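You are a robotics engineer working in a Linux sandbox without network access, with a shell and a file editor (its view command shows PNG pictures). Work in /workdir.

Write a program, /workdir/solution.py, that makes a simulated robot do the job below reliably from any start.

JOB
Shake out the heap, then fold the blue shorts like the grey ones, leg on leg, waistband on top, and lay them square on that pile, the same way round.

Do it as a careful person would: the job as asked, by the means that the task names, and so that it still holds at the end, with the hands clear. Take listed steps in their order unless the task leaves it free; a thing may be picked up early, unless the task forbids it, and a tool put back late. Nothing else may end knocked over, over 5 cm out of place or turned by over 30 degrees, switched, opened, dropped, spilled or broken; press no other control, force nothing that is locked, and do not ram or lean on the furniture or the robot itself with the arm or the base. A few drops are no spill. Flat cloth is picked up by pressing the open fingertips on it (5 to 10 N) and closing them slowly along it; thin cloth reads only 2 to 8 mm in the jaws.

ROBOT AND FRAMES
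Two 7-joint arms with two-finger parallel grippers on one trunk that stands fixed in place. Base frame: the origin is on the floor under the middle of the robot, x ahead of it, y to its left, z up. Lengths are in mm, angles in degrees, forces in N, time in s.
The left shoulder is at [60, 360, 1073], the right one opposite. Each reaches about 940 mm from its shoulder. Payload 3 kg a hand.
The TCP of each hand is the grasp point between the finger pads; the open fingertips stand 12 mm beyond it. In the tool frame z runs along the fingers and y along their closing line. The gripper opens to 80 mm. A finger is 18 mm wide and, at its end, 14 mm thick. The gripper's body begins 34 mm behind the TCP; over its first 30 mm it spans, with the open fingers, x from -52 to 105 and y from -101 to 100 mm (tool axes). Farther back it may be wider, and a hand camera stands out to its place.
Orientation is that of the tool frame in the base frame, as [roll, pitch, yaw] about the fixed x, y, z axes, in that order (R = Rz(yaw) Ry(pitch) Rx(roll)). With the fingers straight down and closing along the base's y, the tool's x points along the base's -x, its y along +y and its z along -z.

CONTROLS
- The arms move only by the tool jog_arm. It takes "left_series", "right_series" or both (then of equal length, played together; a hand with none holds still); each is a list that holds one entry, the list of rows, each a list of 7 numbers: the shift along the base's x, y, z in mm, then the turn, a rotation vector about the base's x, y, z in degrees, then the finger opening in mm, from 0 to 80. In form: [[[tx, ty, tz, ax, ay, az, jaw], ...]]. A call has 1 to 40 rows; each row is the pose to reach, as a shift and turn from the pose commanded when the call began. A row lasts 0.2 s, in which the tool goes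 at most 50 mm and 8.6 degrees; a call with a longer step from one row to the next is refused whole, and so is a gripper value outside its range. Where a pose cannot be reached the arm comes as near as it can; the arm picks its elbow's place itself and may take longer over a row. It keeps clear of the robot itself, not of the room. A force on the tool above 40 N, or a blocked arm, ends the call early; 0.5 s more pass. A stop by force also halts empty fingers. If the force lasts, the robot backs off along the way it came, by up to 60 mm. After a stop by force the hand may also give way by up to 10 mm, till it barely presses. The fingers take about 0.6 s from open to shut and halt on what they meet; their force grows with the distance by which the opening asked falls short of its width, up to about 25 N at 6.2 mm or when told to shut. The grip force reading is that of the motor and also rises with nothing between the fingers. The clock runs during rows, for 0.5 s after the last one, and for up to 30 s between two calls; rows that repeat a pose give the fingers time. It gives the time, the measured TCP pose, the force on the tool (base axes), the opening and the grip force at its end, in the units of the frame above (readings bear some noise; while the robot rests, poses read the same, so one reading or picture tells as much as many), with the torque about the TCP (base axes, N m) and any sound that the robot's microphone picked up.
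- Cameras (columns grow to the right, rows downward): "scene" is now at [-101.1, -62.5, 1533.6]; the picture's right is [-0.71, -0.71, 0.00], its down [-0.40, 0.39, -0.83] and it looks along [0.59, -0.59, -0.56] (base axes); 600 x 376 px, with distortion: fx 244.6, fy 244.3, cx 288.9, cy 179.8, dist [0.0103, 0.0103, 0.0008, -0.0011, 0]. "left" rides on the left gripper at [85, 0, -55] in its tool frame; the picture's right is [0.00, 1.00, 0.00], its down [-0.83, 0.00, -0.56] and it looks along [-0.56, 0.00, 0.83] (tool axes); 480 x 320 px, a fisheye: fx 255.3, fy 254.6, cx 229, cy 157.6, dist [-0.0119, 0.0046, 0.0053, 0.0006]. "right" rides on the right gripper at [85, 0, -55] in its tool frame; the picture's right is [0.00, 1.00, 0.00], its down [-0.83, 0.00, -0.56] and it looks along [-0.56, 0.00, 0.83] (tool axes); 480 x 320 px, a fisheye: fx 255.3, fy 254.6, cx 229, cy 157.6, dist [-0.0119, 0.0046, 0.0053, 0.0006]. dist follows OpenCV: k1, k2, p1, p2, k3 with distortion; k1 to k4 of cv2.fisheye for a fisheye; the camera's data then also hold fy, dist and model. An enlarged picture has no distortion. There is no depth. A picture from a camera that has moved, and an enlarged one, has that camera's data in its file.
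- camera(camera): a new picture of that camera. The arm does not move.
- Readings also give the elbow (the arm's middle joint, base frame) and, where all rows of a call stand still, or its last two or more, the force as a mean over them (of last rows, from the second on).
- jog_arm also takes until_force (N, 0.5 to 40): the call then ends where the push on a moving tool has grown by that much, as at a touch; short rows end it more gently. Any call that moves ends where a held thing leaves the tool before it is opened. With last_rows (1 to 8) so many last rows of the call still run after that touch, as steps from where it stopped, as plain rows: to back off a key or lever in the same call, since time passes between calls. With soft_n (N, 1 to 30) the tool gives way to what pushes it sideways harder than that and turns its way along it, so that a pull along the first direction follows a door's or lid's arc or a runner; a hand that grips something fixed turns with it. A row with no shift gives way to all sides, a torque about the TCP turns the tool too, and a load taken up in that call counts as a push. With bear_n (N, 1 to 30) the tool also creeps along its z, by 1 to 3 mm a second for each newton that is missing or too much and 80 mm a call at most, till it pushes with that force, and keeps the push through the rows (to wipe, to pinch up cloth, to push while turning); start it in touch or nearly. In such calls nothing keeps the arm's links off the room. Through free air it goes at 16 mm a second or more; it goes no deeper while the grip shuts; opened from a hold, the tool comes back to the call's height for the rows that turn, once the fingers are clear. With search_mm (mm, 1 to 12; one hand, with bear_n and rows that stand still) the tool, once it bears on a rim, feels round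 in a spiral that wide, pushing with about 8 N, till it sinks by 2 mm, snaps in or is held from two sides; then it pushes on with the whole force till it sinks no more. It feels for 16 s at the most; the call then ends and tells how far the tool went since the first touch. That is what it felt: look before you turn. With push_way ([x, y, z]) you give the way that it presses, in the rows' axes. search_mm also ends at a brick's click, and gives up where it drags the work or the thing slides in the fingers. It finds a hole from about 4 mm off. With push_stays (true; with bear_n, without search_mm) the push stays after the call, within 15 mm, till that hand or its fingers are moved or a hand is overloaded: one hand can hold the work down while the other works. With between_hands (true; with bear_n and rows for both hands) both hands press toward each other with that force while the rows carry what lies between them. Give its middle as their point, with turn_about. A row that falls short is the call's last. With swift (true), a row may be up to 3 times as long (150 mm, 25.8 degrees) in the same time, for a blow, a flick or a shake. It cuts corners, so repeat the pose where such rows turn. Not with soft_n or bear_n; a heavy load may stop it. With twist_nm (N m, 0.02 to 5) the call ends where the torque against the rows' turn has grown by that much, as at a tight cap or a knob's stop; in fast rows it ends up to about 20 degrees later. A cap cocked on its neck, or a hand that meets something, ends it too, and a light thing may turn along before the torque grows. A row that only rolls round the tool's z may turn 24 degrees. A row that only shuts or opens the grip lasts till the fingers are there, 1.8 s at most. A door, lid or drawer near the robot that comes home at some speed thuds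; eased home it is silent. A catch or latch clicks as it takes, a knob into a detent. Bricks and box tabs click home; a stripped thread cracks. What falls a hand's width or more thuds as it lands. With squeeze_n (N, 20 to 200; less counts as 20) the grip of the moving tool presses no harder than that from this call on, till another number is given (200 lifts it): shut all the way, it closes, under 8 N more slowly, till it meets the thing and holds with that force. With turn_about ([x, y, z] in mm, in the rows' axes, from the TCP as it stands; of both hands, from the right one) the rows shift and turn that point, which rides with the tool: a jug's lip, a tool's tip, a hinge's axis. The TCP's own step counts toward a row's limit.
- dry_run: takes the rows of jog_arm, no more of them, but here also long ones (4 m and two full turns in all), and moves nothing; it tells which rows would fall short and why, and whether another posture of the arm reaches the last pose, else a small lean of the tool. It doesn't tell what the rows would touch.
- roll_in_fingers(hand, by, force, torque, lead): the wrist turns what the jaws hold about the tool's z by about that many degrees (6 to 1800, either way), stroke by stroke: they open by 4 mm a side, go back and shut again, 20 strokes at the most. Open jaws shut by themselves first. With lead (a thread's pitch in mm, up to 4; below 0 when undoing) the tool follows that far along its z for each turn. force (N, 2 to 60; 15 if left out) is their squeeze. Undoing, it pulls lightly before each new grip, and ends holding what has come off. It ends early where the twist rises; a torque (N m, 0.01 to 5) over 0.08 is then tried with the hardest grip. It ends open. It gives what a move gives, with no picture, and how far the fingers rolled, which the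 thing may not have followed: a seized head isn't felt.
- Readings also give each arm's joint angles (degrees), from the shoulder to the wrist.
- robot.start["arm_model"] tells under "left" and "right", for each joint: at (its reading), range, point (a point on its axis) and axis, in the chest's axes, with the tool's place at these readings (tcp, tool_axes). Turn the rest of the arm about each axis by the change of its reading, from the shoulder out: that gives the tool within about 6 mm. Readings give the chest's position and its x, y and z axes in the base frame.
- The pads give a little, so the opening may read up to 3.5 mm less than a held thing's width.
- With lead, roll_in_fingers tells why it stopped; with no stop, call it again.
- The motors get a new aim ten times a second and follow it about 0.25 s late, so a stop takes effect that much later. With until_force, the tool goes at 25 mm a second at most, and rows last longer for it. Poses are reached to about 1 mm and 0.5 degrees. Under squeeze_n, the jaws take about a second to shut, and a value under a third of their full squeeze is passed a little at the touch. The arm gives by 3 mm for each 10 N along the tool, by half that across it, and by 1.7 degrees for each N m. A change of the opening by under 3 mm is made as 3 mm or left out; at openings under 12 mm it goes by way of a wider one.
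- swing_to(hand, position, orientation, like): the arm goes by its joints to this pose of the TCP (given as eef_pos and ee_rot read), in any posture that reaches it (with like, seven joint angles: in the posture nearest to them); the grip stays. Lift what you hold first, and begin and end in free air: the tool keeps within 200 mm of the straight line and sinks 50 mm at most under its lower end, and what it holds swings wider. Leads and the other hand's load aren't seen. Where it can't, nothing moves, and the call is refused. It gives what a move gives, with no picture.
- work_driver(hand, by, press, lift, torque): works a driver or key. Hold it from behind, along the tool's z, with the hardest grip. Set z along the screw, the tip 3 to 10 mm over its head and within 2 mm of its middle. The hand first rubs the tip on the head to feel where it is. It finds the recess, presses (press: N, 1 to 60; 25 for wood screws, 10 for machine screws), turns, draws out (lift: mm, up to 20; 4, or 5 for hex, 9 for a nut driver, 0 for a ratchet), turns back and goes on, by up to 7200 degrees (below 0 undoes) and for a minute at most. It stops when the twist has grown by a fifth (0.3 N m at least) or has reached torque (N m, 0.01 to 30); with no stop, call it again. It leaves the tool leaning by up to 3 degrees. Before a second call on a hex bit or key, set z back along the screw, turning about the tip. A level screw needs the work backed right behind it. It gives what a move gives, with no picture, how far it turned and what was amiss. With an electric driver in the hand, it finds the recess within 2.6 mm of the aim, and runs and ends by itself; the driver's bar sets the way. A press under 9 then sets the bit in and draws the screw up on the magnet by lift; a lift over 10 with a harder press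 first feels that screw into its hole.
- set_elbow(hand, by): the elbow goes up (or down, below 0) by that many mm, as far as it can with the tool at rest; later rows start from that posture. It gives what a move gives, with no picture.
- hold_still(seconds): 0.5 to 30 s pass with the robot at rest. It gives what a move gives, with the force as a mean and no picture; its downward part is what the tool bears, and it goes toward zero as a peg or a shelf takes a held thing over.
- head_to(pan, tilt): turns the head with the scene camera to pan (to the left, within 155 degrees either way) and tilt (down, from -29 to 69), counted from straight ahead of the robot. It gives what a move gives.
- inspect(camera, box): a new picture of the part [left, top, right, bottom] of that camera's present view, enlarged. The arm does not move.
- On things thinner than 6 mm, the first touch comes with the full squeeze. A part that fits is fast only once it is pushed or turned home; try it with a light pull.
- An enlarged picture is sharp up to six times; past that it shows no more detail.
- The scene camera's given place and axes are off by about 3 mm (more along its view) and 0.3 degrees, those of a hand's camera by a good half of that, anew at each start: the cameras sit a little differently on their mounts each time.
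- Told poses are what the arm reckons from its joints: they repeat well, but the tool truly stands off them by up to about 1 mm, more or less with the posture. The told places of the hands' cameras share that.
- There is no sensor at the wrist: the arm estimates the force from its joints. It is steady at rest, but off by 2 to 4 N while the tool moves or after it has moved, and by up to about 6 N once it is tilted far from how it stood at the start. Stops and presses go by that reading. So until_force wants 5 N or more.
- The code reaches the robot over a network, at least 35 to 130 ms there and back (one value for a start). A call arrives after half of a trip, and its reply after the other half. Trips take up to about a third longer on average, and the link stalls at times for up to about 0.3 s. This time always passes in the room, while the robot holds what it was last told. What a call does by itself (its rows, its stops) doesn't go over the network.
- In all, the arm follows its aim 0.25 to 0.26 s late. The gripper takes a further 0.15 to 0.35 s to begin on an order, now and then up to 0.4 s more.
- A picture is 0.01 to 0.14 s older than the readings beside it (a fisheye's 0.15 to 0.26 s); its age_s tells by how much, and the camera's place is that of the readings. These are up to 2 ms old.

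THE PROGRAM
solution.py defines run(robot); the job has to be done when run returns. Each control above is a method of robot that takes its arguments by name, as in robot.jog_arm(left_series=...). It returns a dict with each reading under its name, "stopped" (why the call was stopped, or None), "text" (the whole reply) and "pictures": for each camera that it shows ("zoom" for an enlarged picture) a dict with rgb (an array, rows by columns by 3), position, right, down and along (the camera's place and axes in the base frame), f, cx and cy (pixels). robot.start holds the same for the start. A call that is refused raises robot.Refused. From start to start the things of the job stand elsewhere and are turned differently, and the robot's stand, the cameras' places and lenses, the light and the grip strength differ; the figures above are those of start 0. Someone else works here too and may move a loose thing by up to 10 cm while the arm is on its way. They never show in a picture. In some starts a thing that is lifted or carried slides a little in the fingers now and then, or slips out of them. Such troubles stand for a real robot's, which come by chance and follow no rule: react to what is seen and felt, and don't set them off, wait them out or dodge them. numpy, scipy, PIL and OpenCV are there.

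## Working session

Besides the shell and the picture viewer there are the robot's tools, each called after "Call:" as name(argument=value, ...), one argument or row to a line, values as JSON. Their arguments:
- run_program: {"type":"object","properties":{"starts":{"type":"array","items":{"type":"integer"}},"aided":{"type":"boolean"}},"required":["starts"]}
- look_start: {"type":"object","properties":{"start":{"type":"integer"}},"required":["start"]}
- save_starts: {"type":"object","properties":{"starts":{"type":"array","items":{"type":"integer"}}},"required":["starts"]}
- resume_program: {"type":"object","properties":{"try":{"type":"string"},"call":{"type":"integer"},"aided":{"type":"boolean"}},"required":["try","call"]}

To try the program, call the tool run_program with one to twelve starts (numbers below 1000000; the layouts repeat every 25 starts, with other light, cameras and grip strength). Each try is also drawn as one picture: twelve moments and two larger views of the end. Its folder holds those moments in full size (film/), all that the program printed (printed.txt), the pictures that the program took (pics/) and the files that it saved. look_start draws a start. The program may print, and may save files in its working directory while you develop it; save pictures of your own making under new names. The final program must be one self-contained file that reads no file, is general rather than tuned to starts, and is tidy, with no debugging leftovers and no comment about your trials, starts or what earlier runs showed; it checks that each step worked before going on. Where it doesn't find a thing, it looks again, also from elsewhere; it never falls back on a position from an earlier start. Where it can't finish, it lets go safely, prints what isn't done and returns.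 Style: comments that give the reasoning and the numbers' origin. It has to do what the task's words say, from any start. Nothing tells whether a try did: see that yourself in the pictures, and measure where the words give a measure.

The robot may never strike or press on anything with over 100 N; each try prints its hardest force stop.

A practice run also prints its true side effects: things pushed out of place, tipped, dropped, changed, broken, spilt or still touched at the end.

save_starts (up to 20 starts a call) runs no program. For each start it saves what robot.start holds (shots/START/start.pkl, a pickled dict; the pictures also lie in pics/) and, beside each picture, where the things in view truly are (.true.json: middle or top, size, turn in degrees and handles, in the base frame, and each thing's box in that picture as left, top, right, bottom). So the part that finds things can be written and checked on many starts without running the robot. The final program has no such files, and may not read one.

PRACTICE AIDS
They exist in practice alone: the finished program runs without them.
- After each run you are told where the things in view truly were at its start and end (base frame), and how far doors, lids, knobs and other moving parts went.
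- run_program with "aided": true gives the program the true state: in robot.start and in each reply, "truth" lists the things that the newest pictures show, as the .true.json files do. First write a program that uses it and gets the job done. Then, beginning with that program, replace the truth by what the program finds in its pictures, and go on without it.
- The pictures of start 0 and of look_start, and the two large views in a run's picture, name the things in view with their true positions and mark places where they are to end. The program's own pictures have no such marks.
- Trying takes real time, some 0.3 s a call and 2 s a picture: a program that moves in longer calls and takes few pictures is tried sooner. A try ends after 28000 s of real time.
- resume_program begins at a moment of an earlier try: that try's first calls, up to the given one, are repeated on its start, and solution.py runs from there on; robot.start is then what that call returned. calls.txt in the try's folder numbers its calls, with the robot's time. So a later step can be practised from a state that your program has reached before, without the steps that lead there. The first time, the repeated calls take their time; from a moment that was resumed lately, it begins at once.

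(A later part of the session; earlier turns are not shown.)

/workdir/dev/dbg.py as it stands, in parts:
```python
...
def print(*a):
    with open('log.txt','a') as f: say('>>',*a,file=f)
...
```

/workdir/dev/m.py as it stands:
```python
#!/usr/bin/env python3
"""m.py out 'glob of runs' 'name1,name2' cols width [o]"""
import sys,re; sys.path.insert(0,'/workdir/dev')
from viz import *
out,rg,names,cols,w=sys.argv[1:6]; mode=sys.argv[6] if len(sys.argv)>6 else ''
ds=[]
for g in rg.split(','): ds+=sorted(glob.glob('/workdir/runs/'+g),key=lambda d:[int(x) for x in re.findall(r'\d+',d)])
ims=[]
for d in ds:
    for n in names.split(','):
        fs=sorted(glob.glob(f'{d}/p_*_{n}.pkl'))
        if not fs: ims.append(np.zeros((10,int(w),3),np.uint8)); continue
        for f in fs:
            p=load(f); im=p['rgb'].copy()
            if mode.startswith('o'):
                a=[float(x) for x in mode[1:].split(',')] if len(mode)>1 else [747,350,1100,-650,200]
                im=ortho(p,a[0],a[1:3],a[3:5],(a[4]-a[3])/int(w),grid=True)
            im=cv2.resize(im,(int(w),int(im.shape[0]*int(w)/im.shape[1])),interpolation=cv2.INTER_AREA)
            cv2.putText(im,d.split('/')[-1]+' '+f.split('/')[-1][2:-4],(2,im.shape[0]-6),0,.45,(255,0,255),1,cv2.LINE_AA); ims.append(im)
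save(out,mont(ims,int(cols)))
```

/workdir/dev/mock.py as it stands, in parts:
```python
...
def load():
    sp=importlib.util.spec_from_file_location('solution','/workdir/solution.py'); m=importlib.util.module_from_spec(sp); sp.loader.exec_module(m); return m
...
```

View /workdir/v1.png

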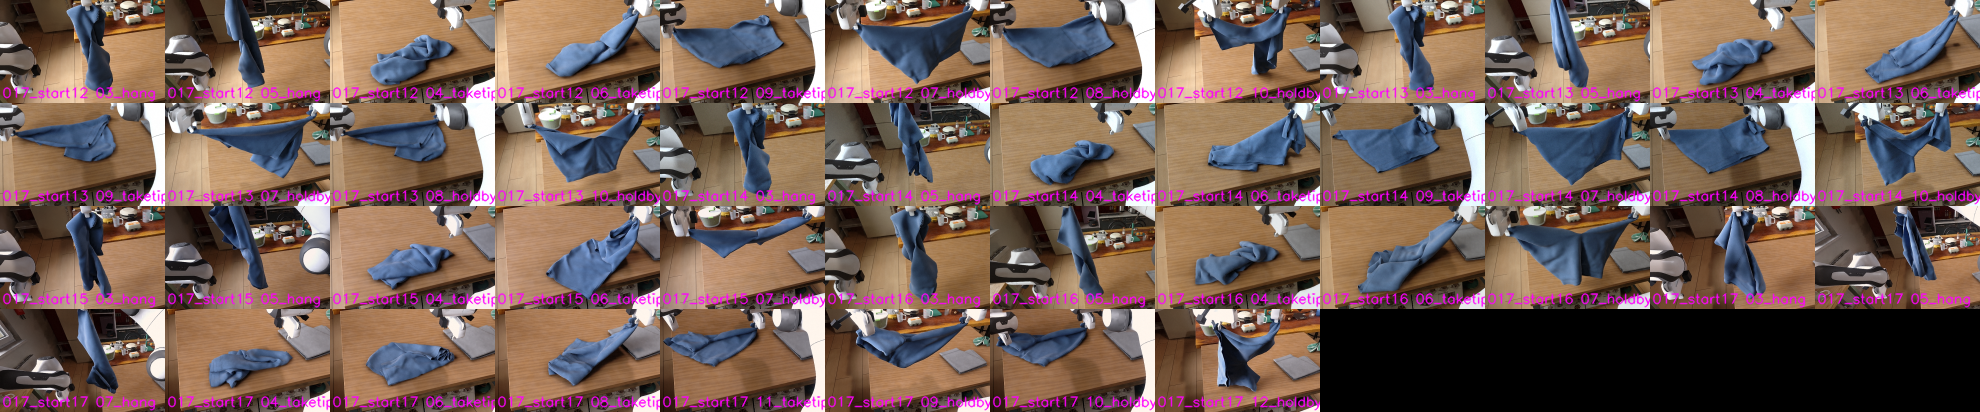

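```bash
cd /workdir && cat > dev/holds.py <<'E'
import sys,glob,pickle,numpy as np,re
for d in sorted(glob.glob('/workdir/runs/'+sys.argv[1]),key=lambda d:[int(x) for x in re.findall(r'\d+',d)]):
    out=[]
    for f in sorted(glob.glob(d+'/p_*.pkl')):
        n=f.split('_')[-1][:-4]
        if n not in sys.argv[2].split(','): continue
        p,t,s=pickle.load(open(f,'rb')); t=[x for x in t or [] if 'blue' in x['name']]
        if not t: continue
        c=np.array(t[0]['own_corners']); o=f.split('/')[-1][2:4]+':'
        for h in('left','right'):
            if s[h+'_width']<20:
                e=np.linalg.norm(c-s[h+'_eef_pos'],axis=1); o+=f"{h[0]}={'ABCD'[e.argmin()]}{e.min():.0f}(w{s[h+'_width']:.0f})"
        z=s['right_eef_pos'][2]-c[:,2]; k=np.argsort(-z); o+=f" low {'ABCD'[k[0]]}{z[k[0]]:.0f} {'ABCD'[k[1]]}{z[k[1]]:.0f}"; out.append(o)
    print(d.split('/')[-1],' | '.join(out))
E
python3 dev/holds.py '017*' hang,holdbyhems | sed 's/low [ABCD][0-9]\{1,2\} [ABCD][0-9]* //g'; grep -h "take_heap shift" runs/017*/log.txt | cut -c1-70; python3 dev/m.py v1.png '017_start1[24578],017_start2[013]' hang,taketip,holdbyhems 8 250
```

```text
017_start12 03:r=B184(w4) low A461 D422 | 05:r=A88(w4) low B596 C524 | 07:l=B19(w5)r=A87(w4) low C361 D274 | 08:l=B19(w5)r=A55(w4) | 10:l=B18(w5)r=C90(w7) low A489 D241
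017_start13 03:r=B179(w4) low A463 D423 | 05:r=D23(w5) low B624 A426 | 07:l=B29(w4)r=D23(w5) low A377 C225 | 08:l=B29(w4)r=D24(w5) | 10:l=B28(w4)r=A58(w3) low C401 D394
017_start14 03:r=B181(w4) low A457 D419 | 05:r=A128(w4) low B586 C522 | 07:l=B27(w3)r=A130(w4) low C341 D272 | 08:l=B27(w3)r=A113(w4) | 10:l=C40(w5)r=A128(w4) low B456 D224
017_start15 03:r=B192(w4) low A466 D419 | 05:r=D19(w4) low B626 C314 | 07:l=B29(w4)r=D20(w4) low C222 A30
017_start16 03:r=B184(w5) low A464 D417 | 05:r=A35(w4) low B664 C634 | 07:l=B20(w4)r=A32(w4) low C383 D367
017_start17 03:r=B190(w4) low A469 D459 | 05:r=D48(w6) low B526 A402 | 07:r=B26(w6) low D620 A467 | 09:l=D53(w6)r=B27(w6) low C298 A41 | 10:l=D54(w6)r=B26(w6) | 12:l=C34(w5)r=B27(w6) low A504 D306
017_start18 03:r=B182(w4) low A467 D432 | 05:r=D48(w3) low B629 A447 | 07:l=B35(w4)r=D50(w3) low A355 C211 | 08:l=B33(w4)r=D39(w3) | 10:l=B30(w4)r=A10(w5) low D406 C351
017_start19 03:r=B186(w7) low A375 D366 | 05:r=D27(w5) low B633 A423 | 07:l=B28(w4)r=D27(w5) low A394 C240 | 08:l=B28(w4)r=D27(w5) | 10:l=B28(w4)r=A14(w4) low D416 C376
017_start20 03:r=B184(w4) low A462 D420 | 05:r=A115(w4) low B592 C529 | 07:l=C32(w5)r=A112(w4) low B407 D195 | 08:l=C32(w5)r=A100(w4) | 10:l=B36(w4)r=A113(w4) low C412 D117 | 11:l=B36(w4)r=A97(w4) | 13:l=C40(w5)r=A114(w4) low B424 D245 | 14:l=C40(w5)r=A103(w4) low A44 B41
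017_start21 03:r=B192(w4) low A456 D416 | 05:r=A96(w4) low B591 C528 | 07:l=C47(w7)r=A83(w4) low B332 D209 | 08:l=C47(w6)r=A58(w4) | 10:l=B28(w4)r=A85(w4) low C386 D159 | 11:l=B29(w4)r=A74(w4) | 13:l=C19(w7)r=A79(w4) low B346 D235
017_start22 03:r=B194(w5) low A470 D460 | 05:r=C14(w12) low B424 D82 | 07:r=B24(w3) low A683 D644 | 09:l=A35(w3)r=B23(w3) low D392 C382
017_start23 03:r=B186(w5) low A461 D418 | 05:r=A90(w2) low B676 C628 | 07:l=C28(w5)r=A89(w2) low B426 D260 | 08:l=C27(w5)r=A61(w2) | 10:l=B28(w4)r=A85(w2) low C447 D399
7 11.6 take_heap shift r:[612, -360, 811] F[0, -1, 0] w4.8 
7 11.7 take_heap shift r:[607, -362, 811] F[-1, 1, 1] w4.2 
7 11.6 take_heap shift r:[610, -358, 811] F[-1, 0, 2] w4.5 
7 11.6 take_heap shift r:[603, -354, 810] F[-2, -1, -1] w4.1 
7 14.7 take_heap shift r:[614, -358, 811] F[1, 1, 0] w4.9 
7 12.6 take_heap shift r:[607, -366, 811] F[-1, 0, 3] w3.8 
7 12.6 take_heap shift r:[614, -367, 810] F[0, 1, 0] w4.5 
7 11.8 take_heap shift r:[596, -353, 811] F[0, 0, 1] w8.3 
7 13.3 take_heap shift r:[612, -360, 811] F[0, -2, 1] w4.8 
7 11.5 take_heap shift r:[608, -354, 810] F[0, 0, 1] w4.3 
7 14.6 take_heap shift r:[611, -358, 811] F[-1, 1, 0] w5.0 
7 12.4 take_heap shift r:[602, -357, 811] F[1, 0, 2] w5.1 
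```

View /workdir/v1.png

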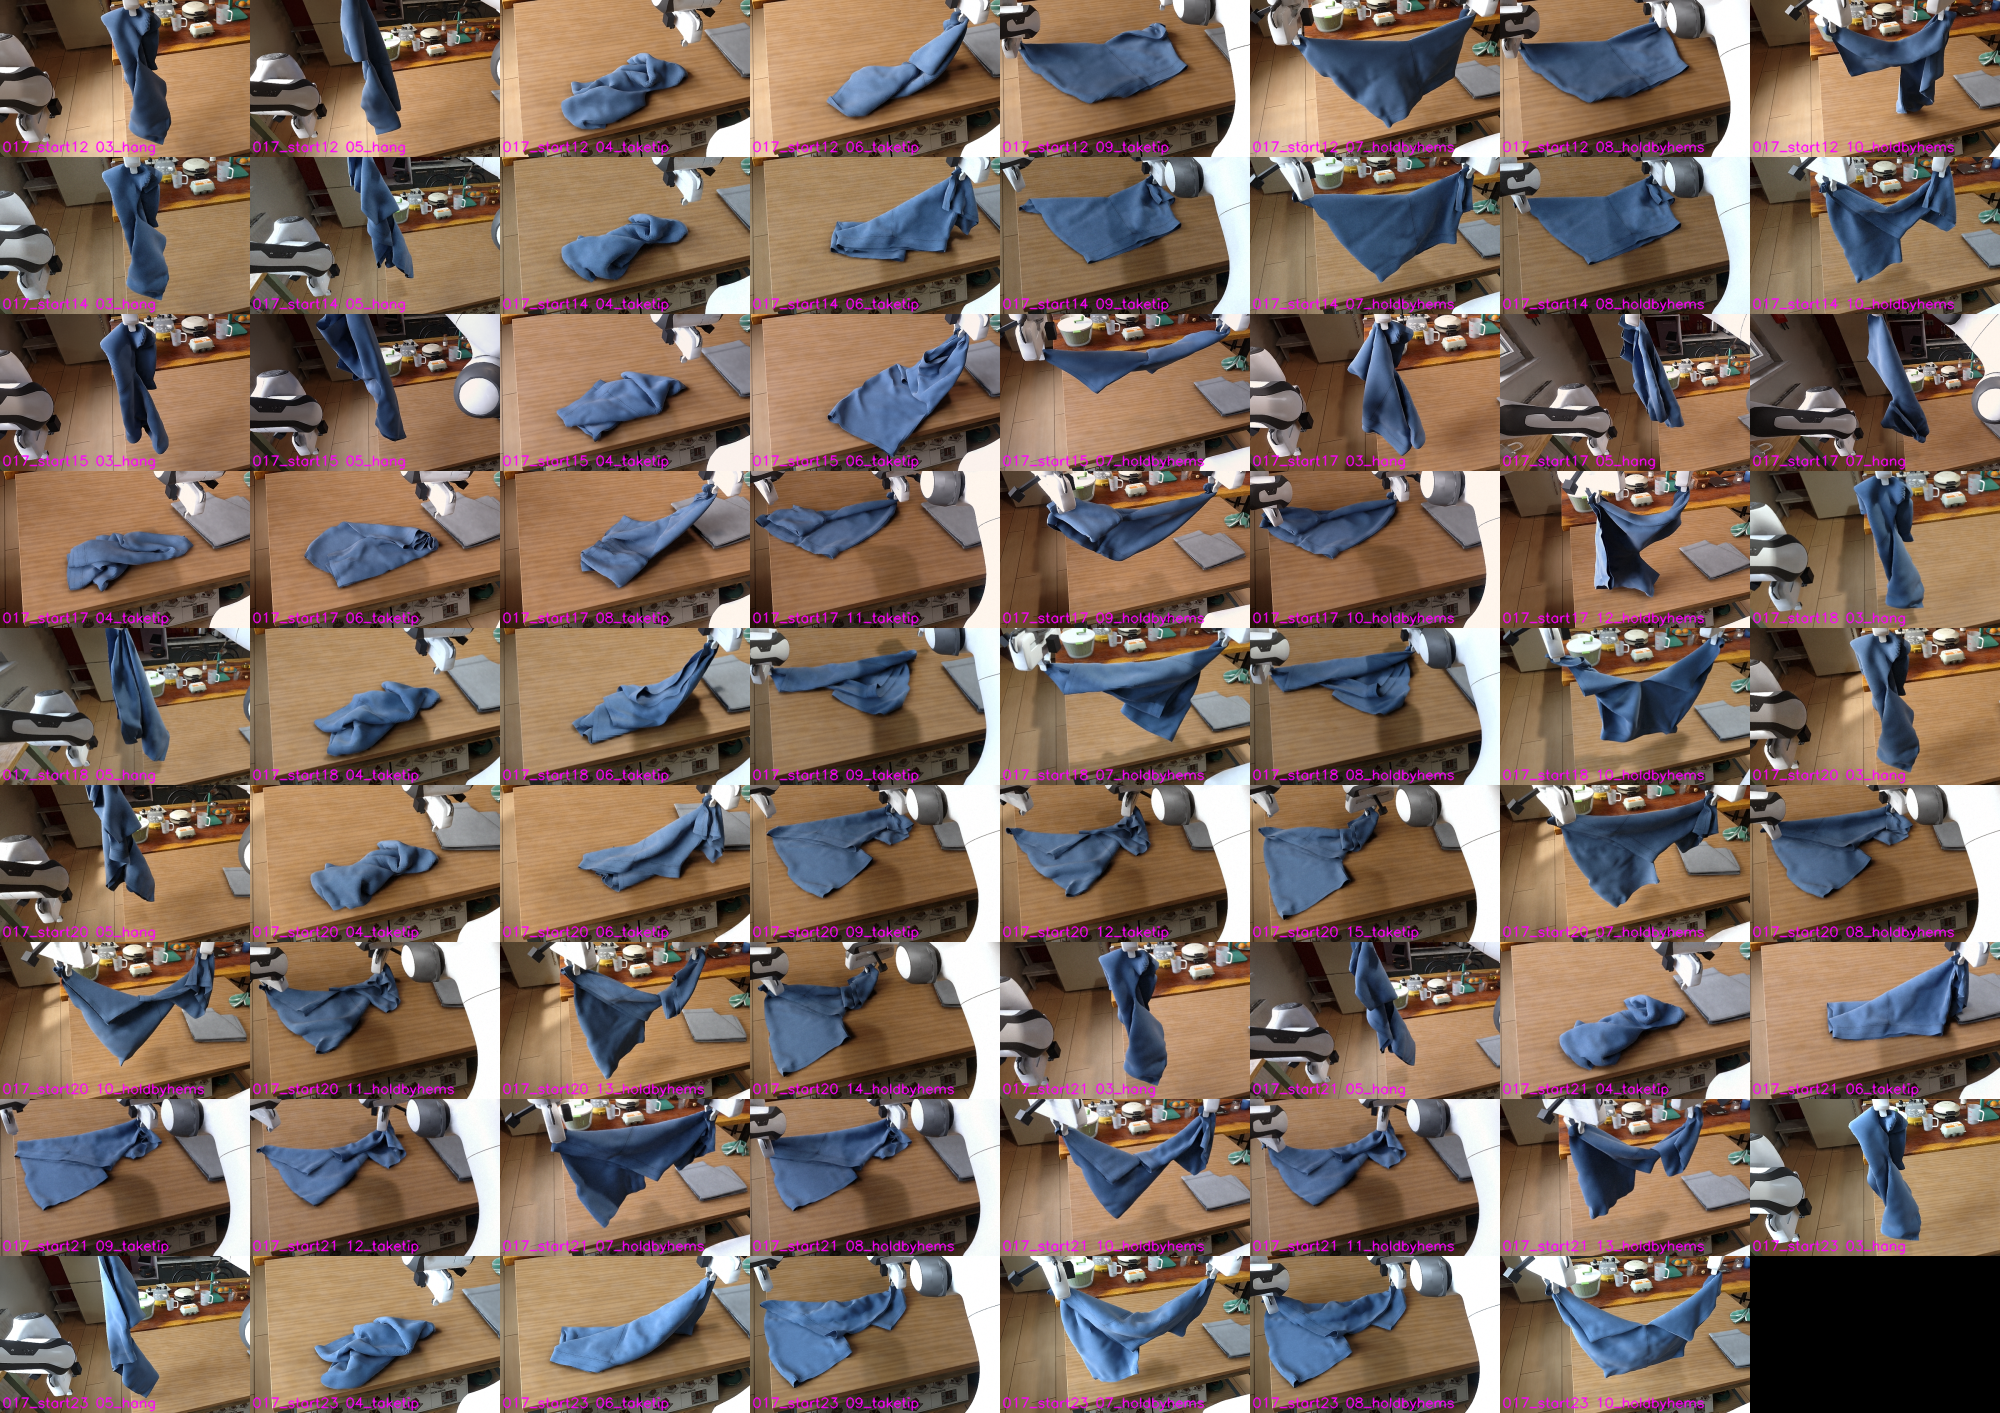

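```bash
cd /workdir && tail -32 runs/017_start15/log.txt | cut -c1-190; echo; tail -32 runs/017_start18/log.txt | cut -c1-190;  python3 dev/m.py v1.png '017_start1[89]' takefarcorners,shakeout,foldlegonleg,takefoldedband 4 480 o750,330,950,-600,200; python3 dev/m.py v2.png '017_start1[356],017_start2[23]' takefarcorners 5 380 o750,330,950,-600,200; python3 -c "
import cv2,numpy as np
a,b=cv2.imread('v1.png'),cv2.imread('v2.png'); cv2.imwrite('v1.png',np.vstack([a,np.pad(b,((0,0),(0,a.shape[1]-b.shape[1]),(0,0)))]))"
```

```text
27 62.2 hold_by_hems tighten l:[479, 82, 1218] F[1, -3, -1] w3.8 r:[480, -501, 1220] F[-1, 4, 0] w4.1 20 (right hand): the force on the tool changed by as much as
28 62.9 hold_by_hems tighten l:[480, 77, 1218] F[1, -1, -1] w3.8 r:[480, -497, 1220] F[-2, 2, -1] w4.1 
29 65.1 hold_by_hems shake l:[479, 77, 1218] F[0, -3, 1] w3.8 r:[480, -497, 1220] F[-1, 1, -1] w4.1 
30   PIC 7 holdbyhems ([[496, -495, 1190], [473, 105, 1220], [583, -306, 998], [480, -480, 1209]], 'neck', [534.0, -432.0, 1103.0], 'open', 0.29, 'top', 1235.0)
>> two corners held: 583 mm apart, 408 mm wide at the bottom
31 71.5 lay_open both l:[400, 86, 805] F[0, -1, 0] w3.8 r:[400, -409, 806] F[-1, 0, 0] w4.1 
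32 73.1 shake_out release l:[400, 85, 805] F[1, -2, 0] w79.8 r:[400, -408, 805] F[-1, 0, 0] w79.8 
33 74.7 shake_out release l:[400, 86, 905] F[0, 0, 0] w79.8 r:[400, -408, 905] F[-2, -1, -1] w79.8 
34 76.9 shake_out park l:[481, 279, 1000] F[-1, 0, 0] w79.8 r:[480, -600, 1000] F[-1, 0, -1] w79.8 
35   PIC 8 takefarcorners ([[415, -454, 757], [390, 113, 701], [612, -271, 746], [370, -502, 705]], 'neck', [503.0, -393.0, 747.0], 'open', 0.37, 'top', 796.0)
>> far corners [415.  86.] [ 625. -282.]: 424 mm apart
36 79.9 take_far_corners take l:[406, 60, 781] F[1, 0, 1] w68.7 r:[599, -276, 781] F[-2, 0, 0] w69.6 
37 81.9 take_far_corners pinch l:[406, 61, 761] F[2, 1, 2] w68.7 7 (left hand): the force on the tool changed by as much as w
38 85.2 take_far_corners pinch l:[401, 59, 759] F[-14, -3, 9] w4.3 
39 87.3 take_far_corners pinch r:[599, -276, 761] F[-1, -2, 2] w69.6 7 (right hand): the force on the tool changed by as much as 
40 90.8 take_far_corners pinch r:[600, -276, 761] F[-3, -1, 11] w3.8 
41 94.2 shake_out hold_up l:[482, -40, 1269] F[-1, -1, 0] w3.8 r:[479, -340, 1264] F[-2, -1, -2] w3.8 
42 96.6 shake_out tighten l:[481, 5, 1269] F[1, -1, 1] w3.8 r:[479, -385, 1265] F[-1, 0, -1] w3.8 
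43 97.3 shake_out tighten l:[482, 2, 1270] F[1, -2, 1] w3.8 r:[479, -381, 1265] F[-1, 0, -3] w3.8 
44 99.6 shake_out shake l:[483, 2, 1269] F[0, 1, 0] w3.8 r:[479, -381, 1265] F[-1, -1, -2] w3.8 
>> waistband held: 390 mm between the hands
45 106.2 lay_open both l:[354, 2, 791] F[2, -1, 0] w3.5 r:[355, -382, 790] F[-1, 0, 0] w3.8 
46   PIC 9 shakeout ([[613, -165, 746], [375, 63, 742], [353, -384, 780], [644, -482, 747]], 'neck', [452.0, -437.0, 748.0], 'open', 0.63, 'top', 809.0)
47 107.2 shake_out both l:[321, 2, 790] F[0, -1, -1] w3.5 r:[320, -383, 790] F[0, -1, 1] w3.8 
48 108.8 shake_out release l:[320, 2, 790] F[0, -1, 1] w79.5 r:[320, -382, 790] F[-2, -1, 1] w80.0 
49 110.4 shake_out release l:[320, 2, 890] F[1, -2, 0] w79.5 r:[320, -383, 891] F[0, 0, 2] w80.0 
50 113.0 shake_out park l:[480, 280, 1000] F[1, -2, 0] w79.5 r:[480, -600, 999] F[-1, -2, -1] w80.0 
51   PIC 10 takefarcorners ([[42, -487, 21], [307, -96, 2], [423, -366, 1], [305, -505, 14]], 'neck', [431.0, -405.0, 3.0], 'open', 0.48, 'top', 63.0)
>> trouble: the blue shorts are not in view
52 113.8 put_down park l:[481, 280, 1000] F[1, -1, 1] w79.5 
53 114.6 put_down park r:[480, -599, 1000] F[0, -2, -1] w80.0 
>> STOP restart

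49 114.8 take_far_corners take l:[757, -27, 781] F[-1, 0, 2] w69.7 r:[790, -345, 781] F[0, 1, 0] w70.0 Jr[151, -70, -132, 70, -51, 66, -73] 
50 116.7 take_far_corners pinch l:[758, -26, 763] F[0, -1, 1] w69.7 Jr[151, -70, -132, 70, -51, 66, -73] 7 (left hand): the force on the tool changed by as much as w
51 120.8 take_far_corners pinch l:[758, -27, 764] F[-1, -1, 12] w2.0 Jr[151, -70, -132, 70, -51, 66, -73] 
52 122.9 take_far_corners pinch r:[790, -346, 761] F[-2, 1, -1] w70.0 Jr[151, -72, -133, 69, -52, 65, -73] 7 (right hand): the force on the tool changed by as much as 
53 126.8 take_far_corners pinch r:[791, -345, 760] F[1, 1, 11] w3.1 Jr[152, -72, -132, 68, -52, 65, -73] 
54 130.5 shake_out hold_up l:[481, -40, 1268] F[1, 0, -1] w2.0 r:[478, -340, 1262] F[1, 1, -2] w3.1 
55 132.5 shake_out tighten l:[479, -15, 1269] F[0, -2, 1] w2.0 r:[478, -365, 1263] F[0, 5, -1] w3.1 Jr[68, -42, -45, 114, -29, 98, -63] 7 (right hand): the force on the tool changed by as mu
56 133.2 shake_out tighten l:[480, -18, 1268] F[0, 0, 0] w2.0 r:[478, -363, 1262] F[0, 1, -1] w3.1 Jr[68, -42, -45, 114, -29, 98, -63] 
57 135.5 shake_out shake l:[480, -18, 1268] F[-1, 0, 1] w2.0 r:[478, -363, 1263] F[0, 0, -2] w3.1 
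>> waistband held: 349 mm between the hands
58 142.3 lay_open both l:[355, -18, 790] F[0, 0, 1] w1.7 r:[355, -362, 791] F[0, 2, 0] w3.1 Jr[100, -22, -114, 162, -48, 31, -57] 
59   PIC 12 shakeout ([[778, -445, 759], [681, 43, 753], [369, -30, 778], [356, -360, 796]], 'neck', [342.0, -164.0, 776.0], 'open', 0.79, 'top', 799.0)
60 144.9 fold_leg_on_leg both l:[315, 57, 1024] F[0, -2, 0] w1.7 r:[315, -288, 1023] F[0, 2, -3] w3.1 
61 149.1 fold_leg_on_leg both l:[684, 57, 774] F[-1, 0, 2] w1.7 r:[685, -288, 773] F[1, 0, -2] w3.1 Jr[144, -54, -135, 104, -53, 46, -52] 
62 150.8 fold_leg_on_leg release l:[684, 57, 773] F[0, 0, 2] w50.4 r:[685, -288, 773] F[2, 0, -2] w50.1 Jr[144, -54, -135, 104, -53, 46, -52] 
63 152.4 fold_leg_on_leg release l:[704, 57, 864] F[-1, 1, 1] w50.4 r:[706, -287, 863] F[0, 0, -2] w50.1 Jr[141, -48, -127, 102, -47, 55, -56] 
64 155.3 fold_leg_on_leg park l:[480, 280, 999] F[1, 1, -1] w80.1 r:[480, -600, 1000] F[0, 2, 0] w80.1 Jr[51, -29, -78, 135, -34, 57, -94] 
65   PIC 13 foldlegonleg ([[585, -391, 768], [609, 108, 746], [670, 66, 746], [702, -284, 760]], 'neck', [694.0, -89.0, 747.0], 'open', 0.54, 'top', 784.0)
>> waistband lies 350 mm wide at [705.  62.] [ 721. -288.]
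66 160.0 fold_leg_on_leg take r:[680, 58, 781] F[-1, 2, 0] w50.1 
67 162.2 fold_leg_on_leg pinch r:[680, 58, 760] F[-1, 2, 1] w50.1 8 (right hand): the force on the tool changed by as much as 
68 165.6 fold_leg_on_leg pinch r:[681, 57, 759] F[-1, -1, 6] w2.8 
69 169.8 fold_leg_on_leg go r:[694, -258, 777] F[0, 3, -1] w2.8 
70 170.9 fold_leg_on_leg release r:[694, -257, 778] F[0, 2, -1] w39.8 
71 172.5 fold_leg_on_leg release r:[695, -287, 868] F[-1, 1, -1] w39.8 Jr[42, 42, -46, 103, 59, 62, -36] 
72 176.0 fold_leg_on_leg park r:[480, -600, 1000] F[-1, 0, -2] w79.8 Jr[44, -18, -72, 136, -22, 52, -103] 
73   PIC 14 takefoldedband ([[585, -390, 768], [616, 108, 749], [680, -240, 770], [709, -262, 763]], 'neck', [696.0, -139.0, 760.0], 'open', 0.42, 'top', 797.0)
>> folded waistband: 386 mm wide at [633.  94.] [ 727. -280.]
>> trouble: the folded waistband is 386 mm wide
74 176.8 put_down park l:[480, 280, 1000] F[0, 0, 0] w80.1 Jr[44, -18, -72, 136, -22, 52, -103] 
75 177.7 put_down park r:[480, -601, 1000] F[-1, 0, -3] w79.8 Jr[44, -18, -72, 136, -22, 52, -104] 
>> STOP restart
```

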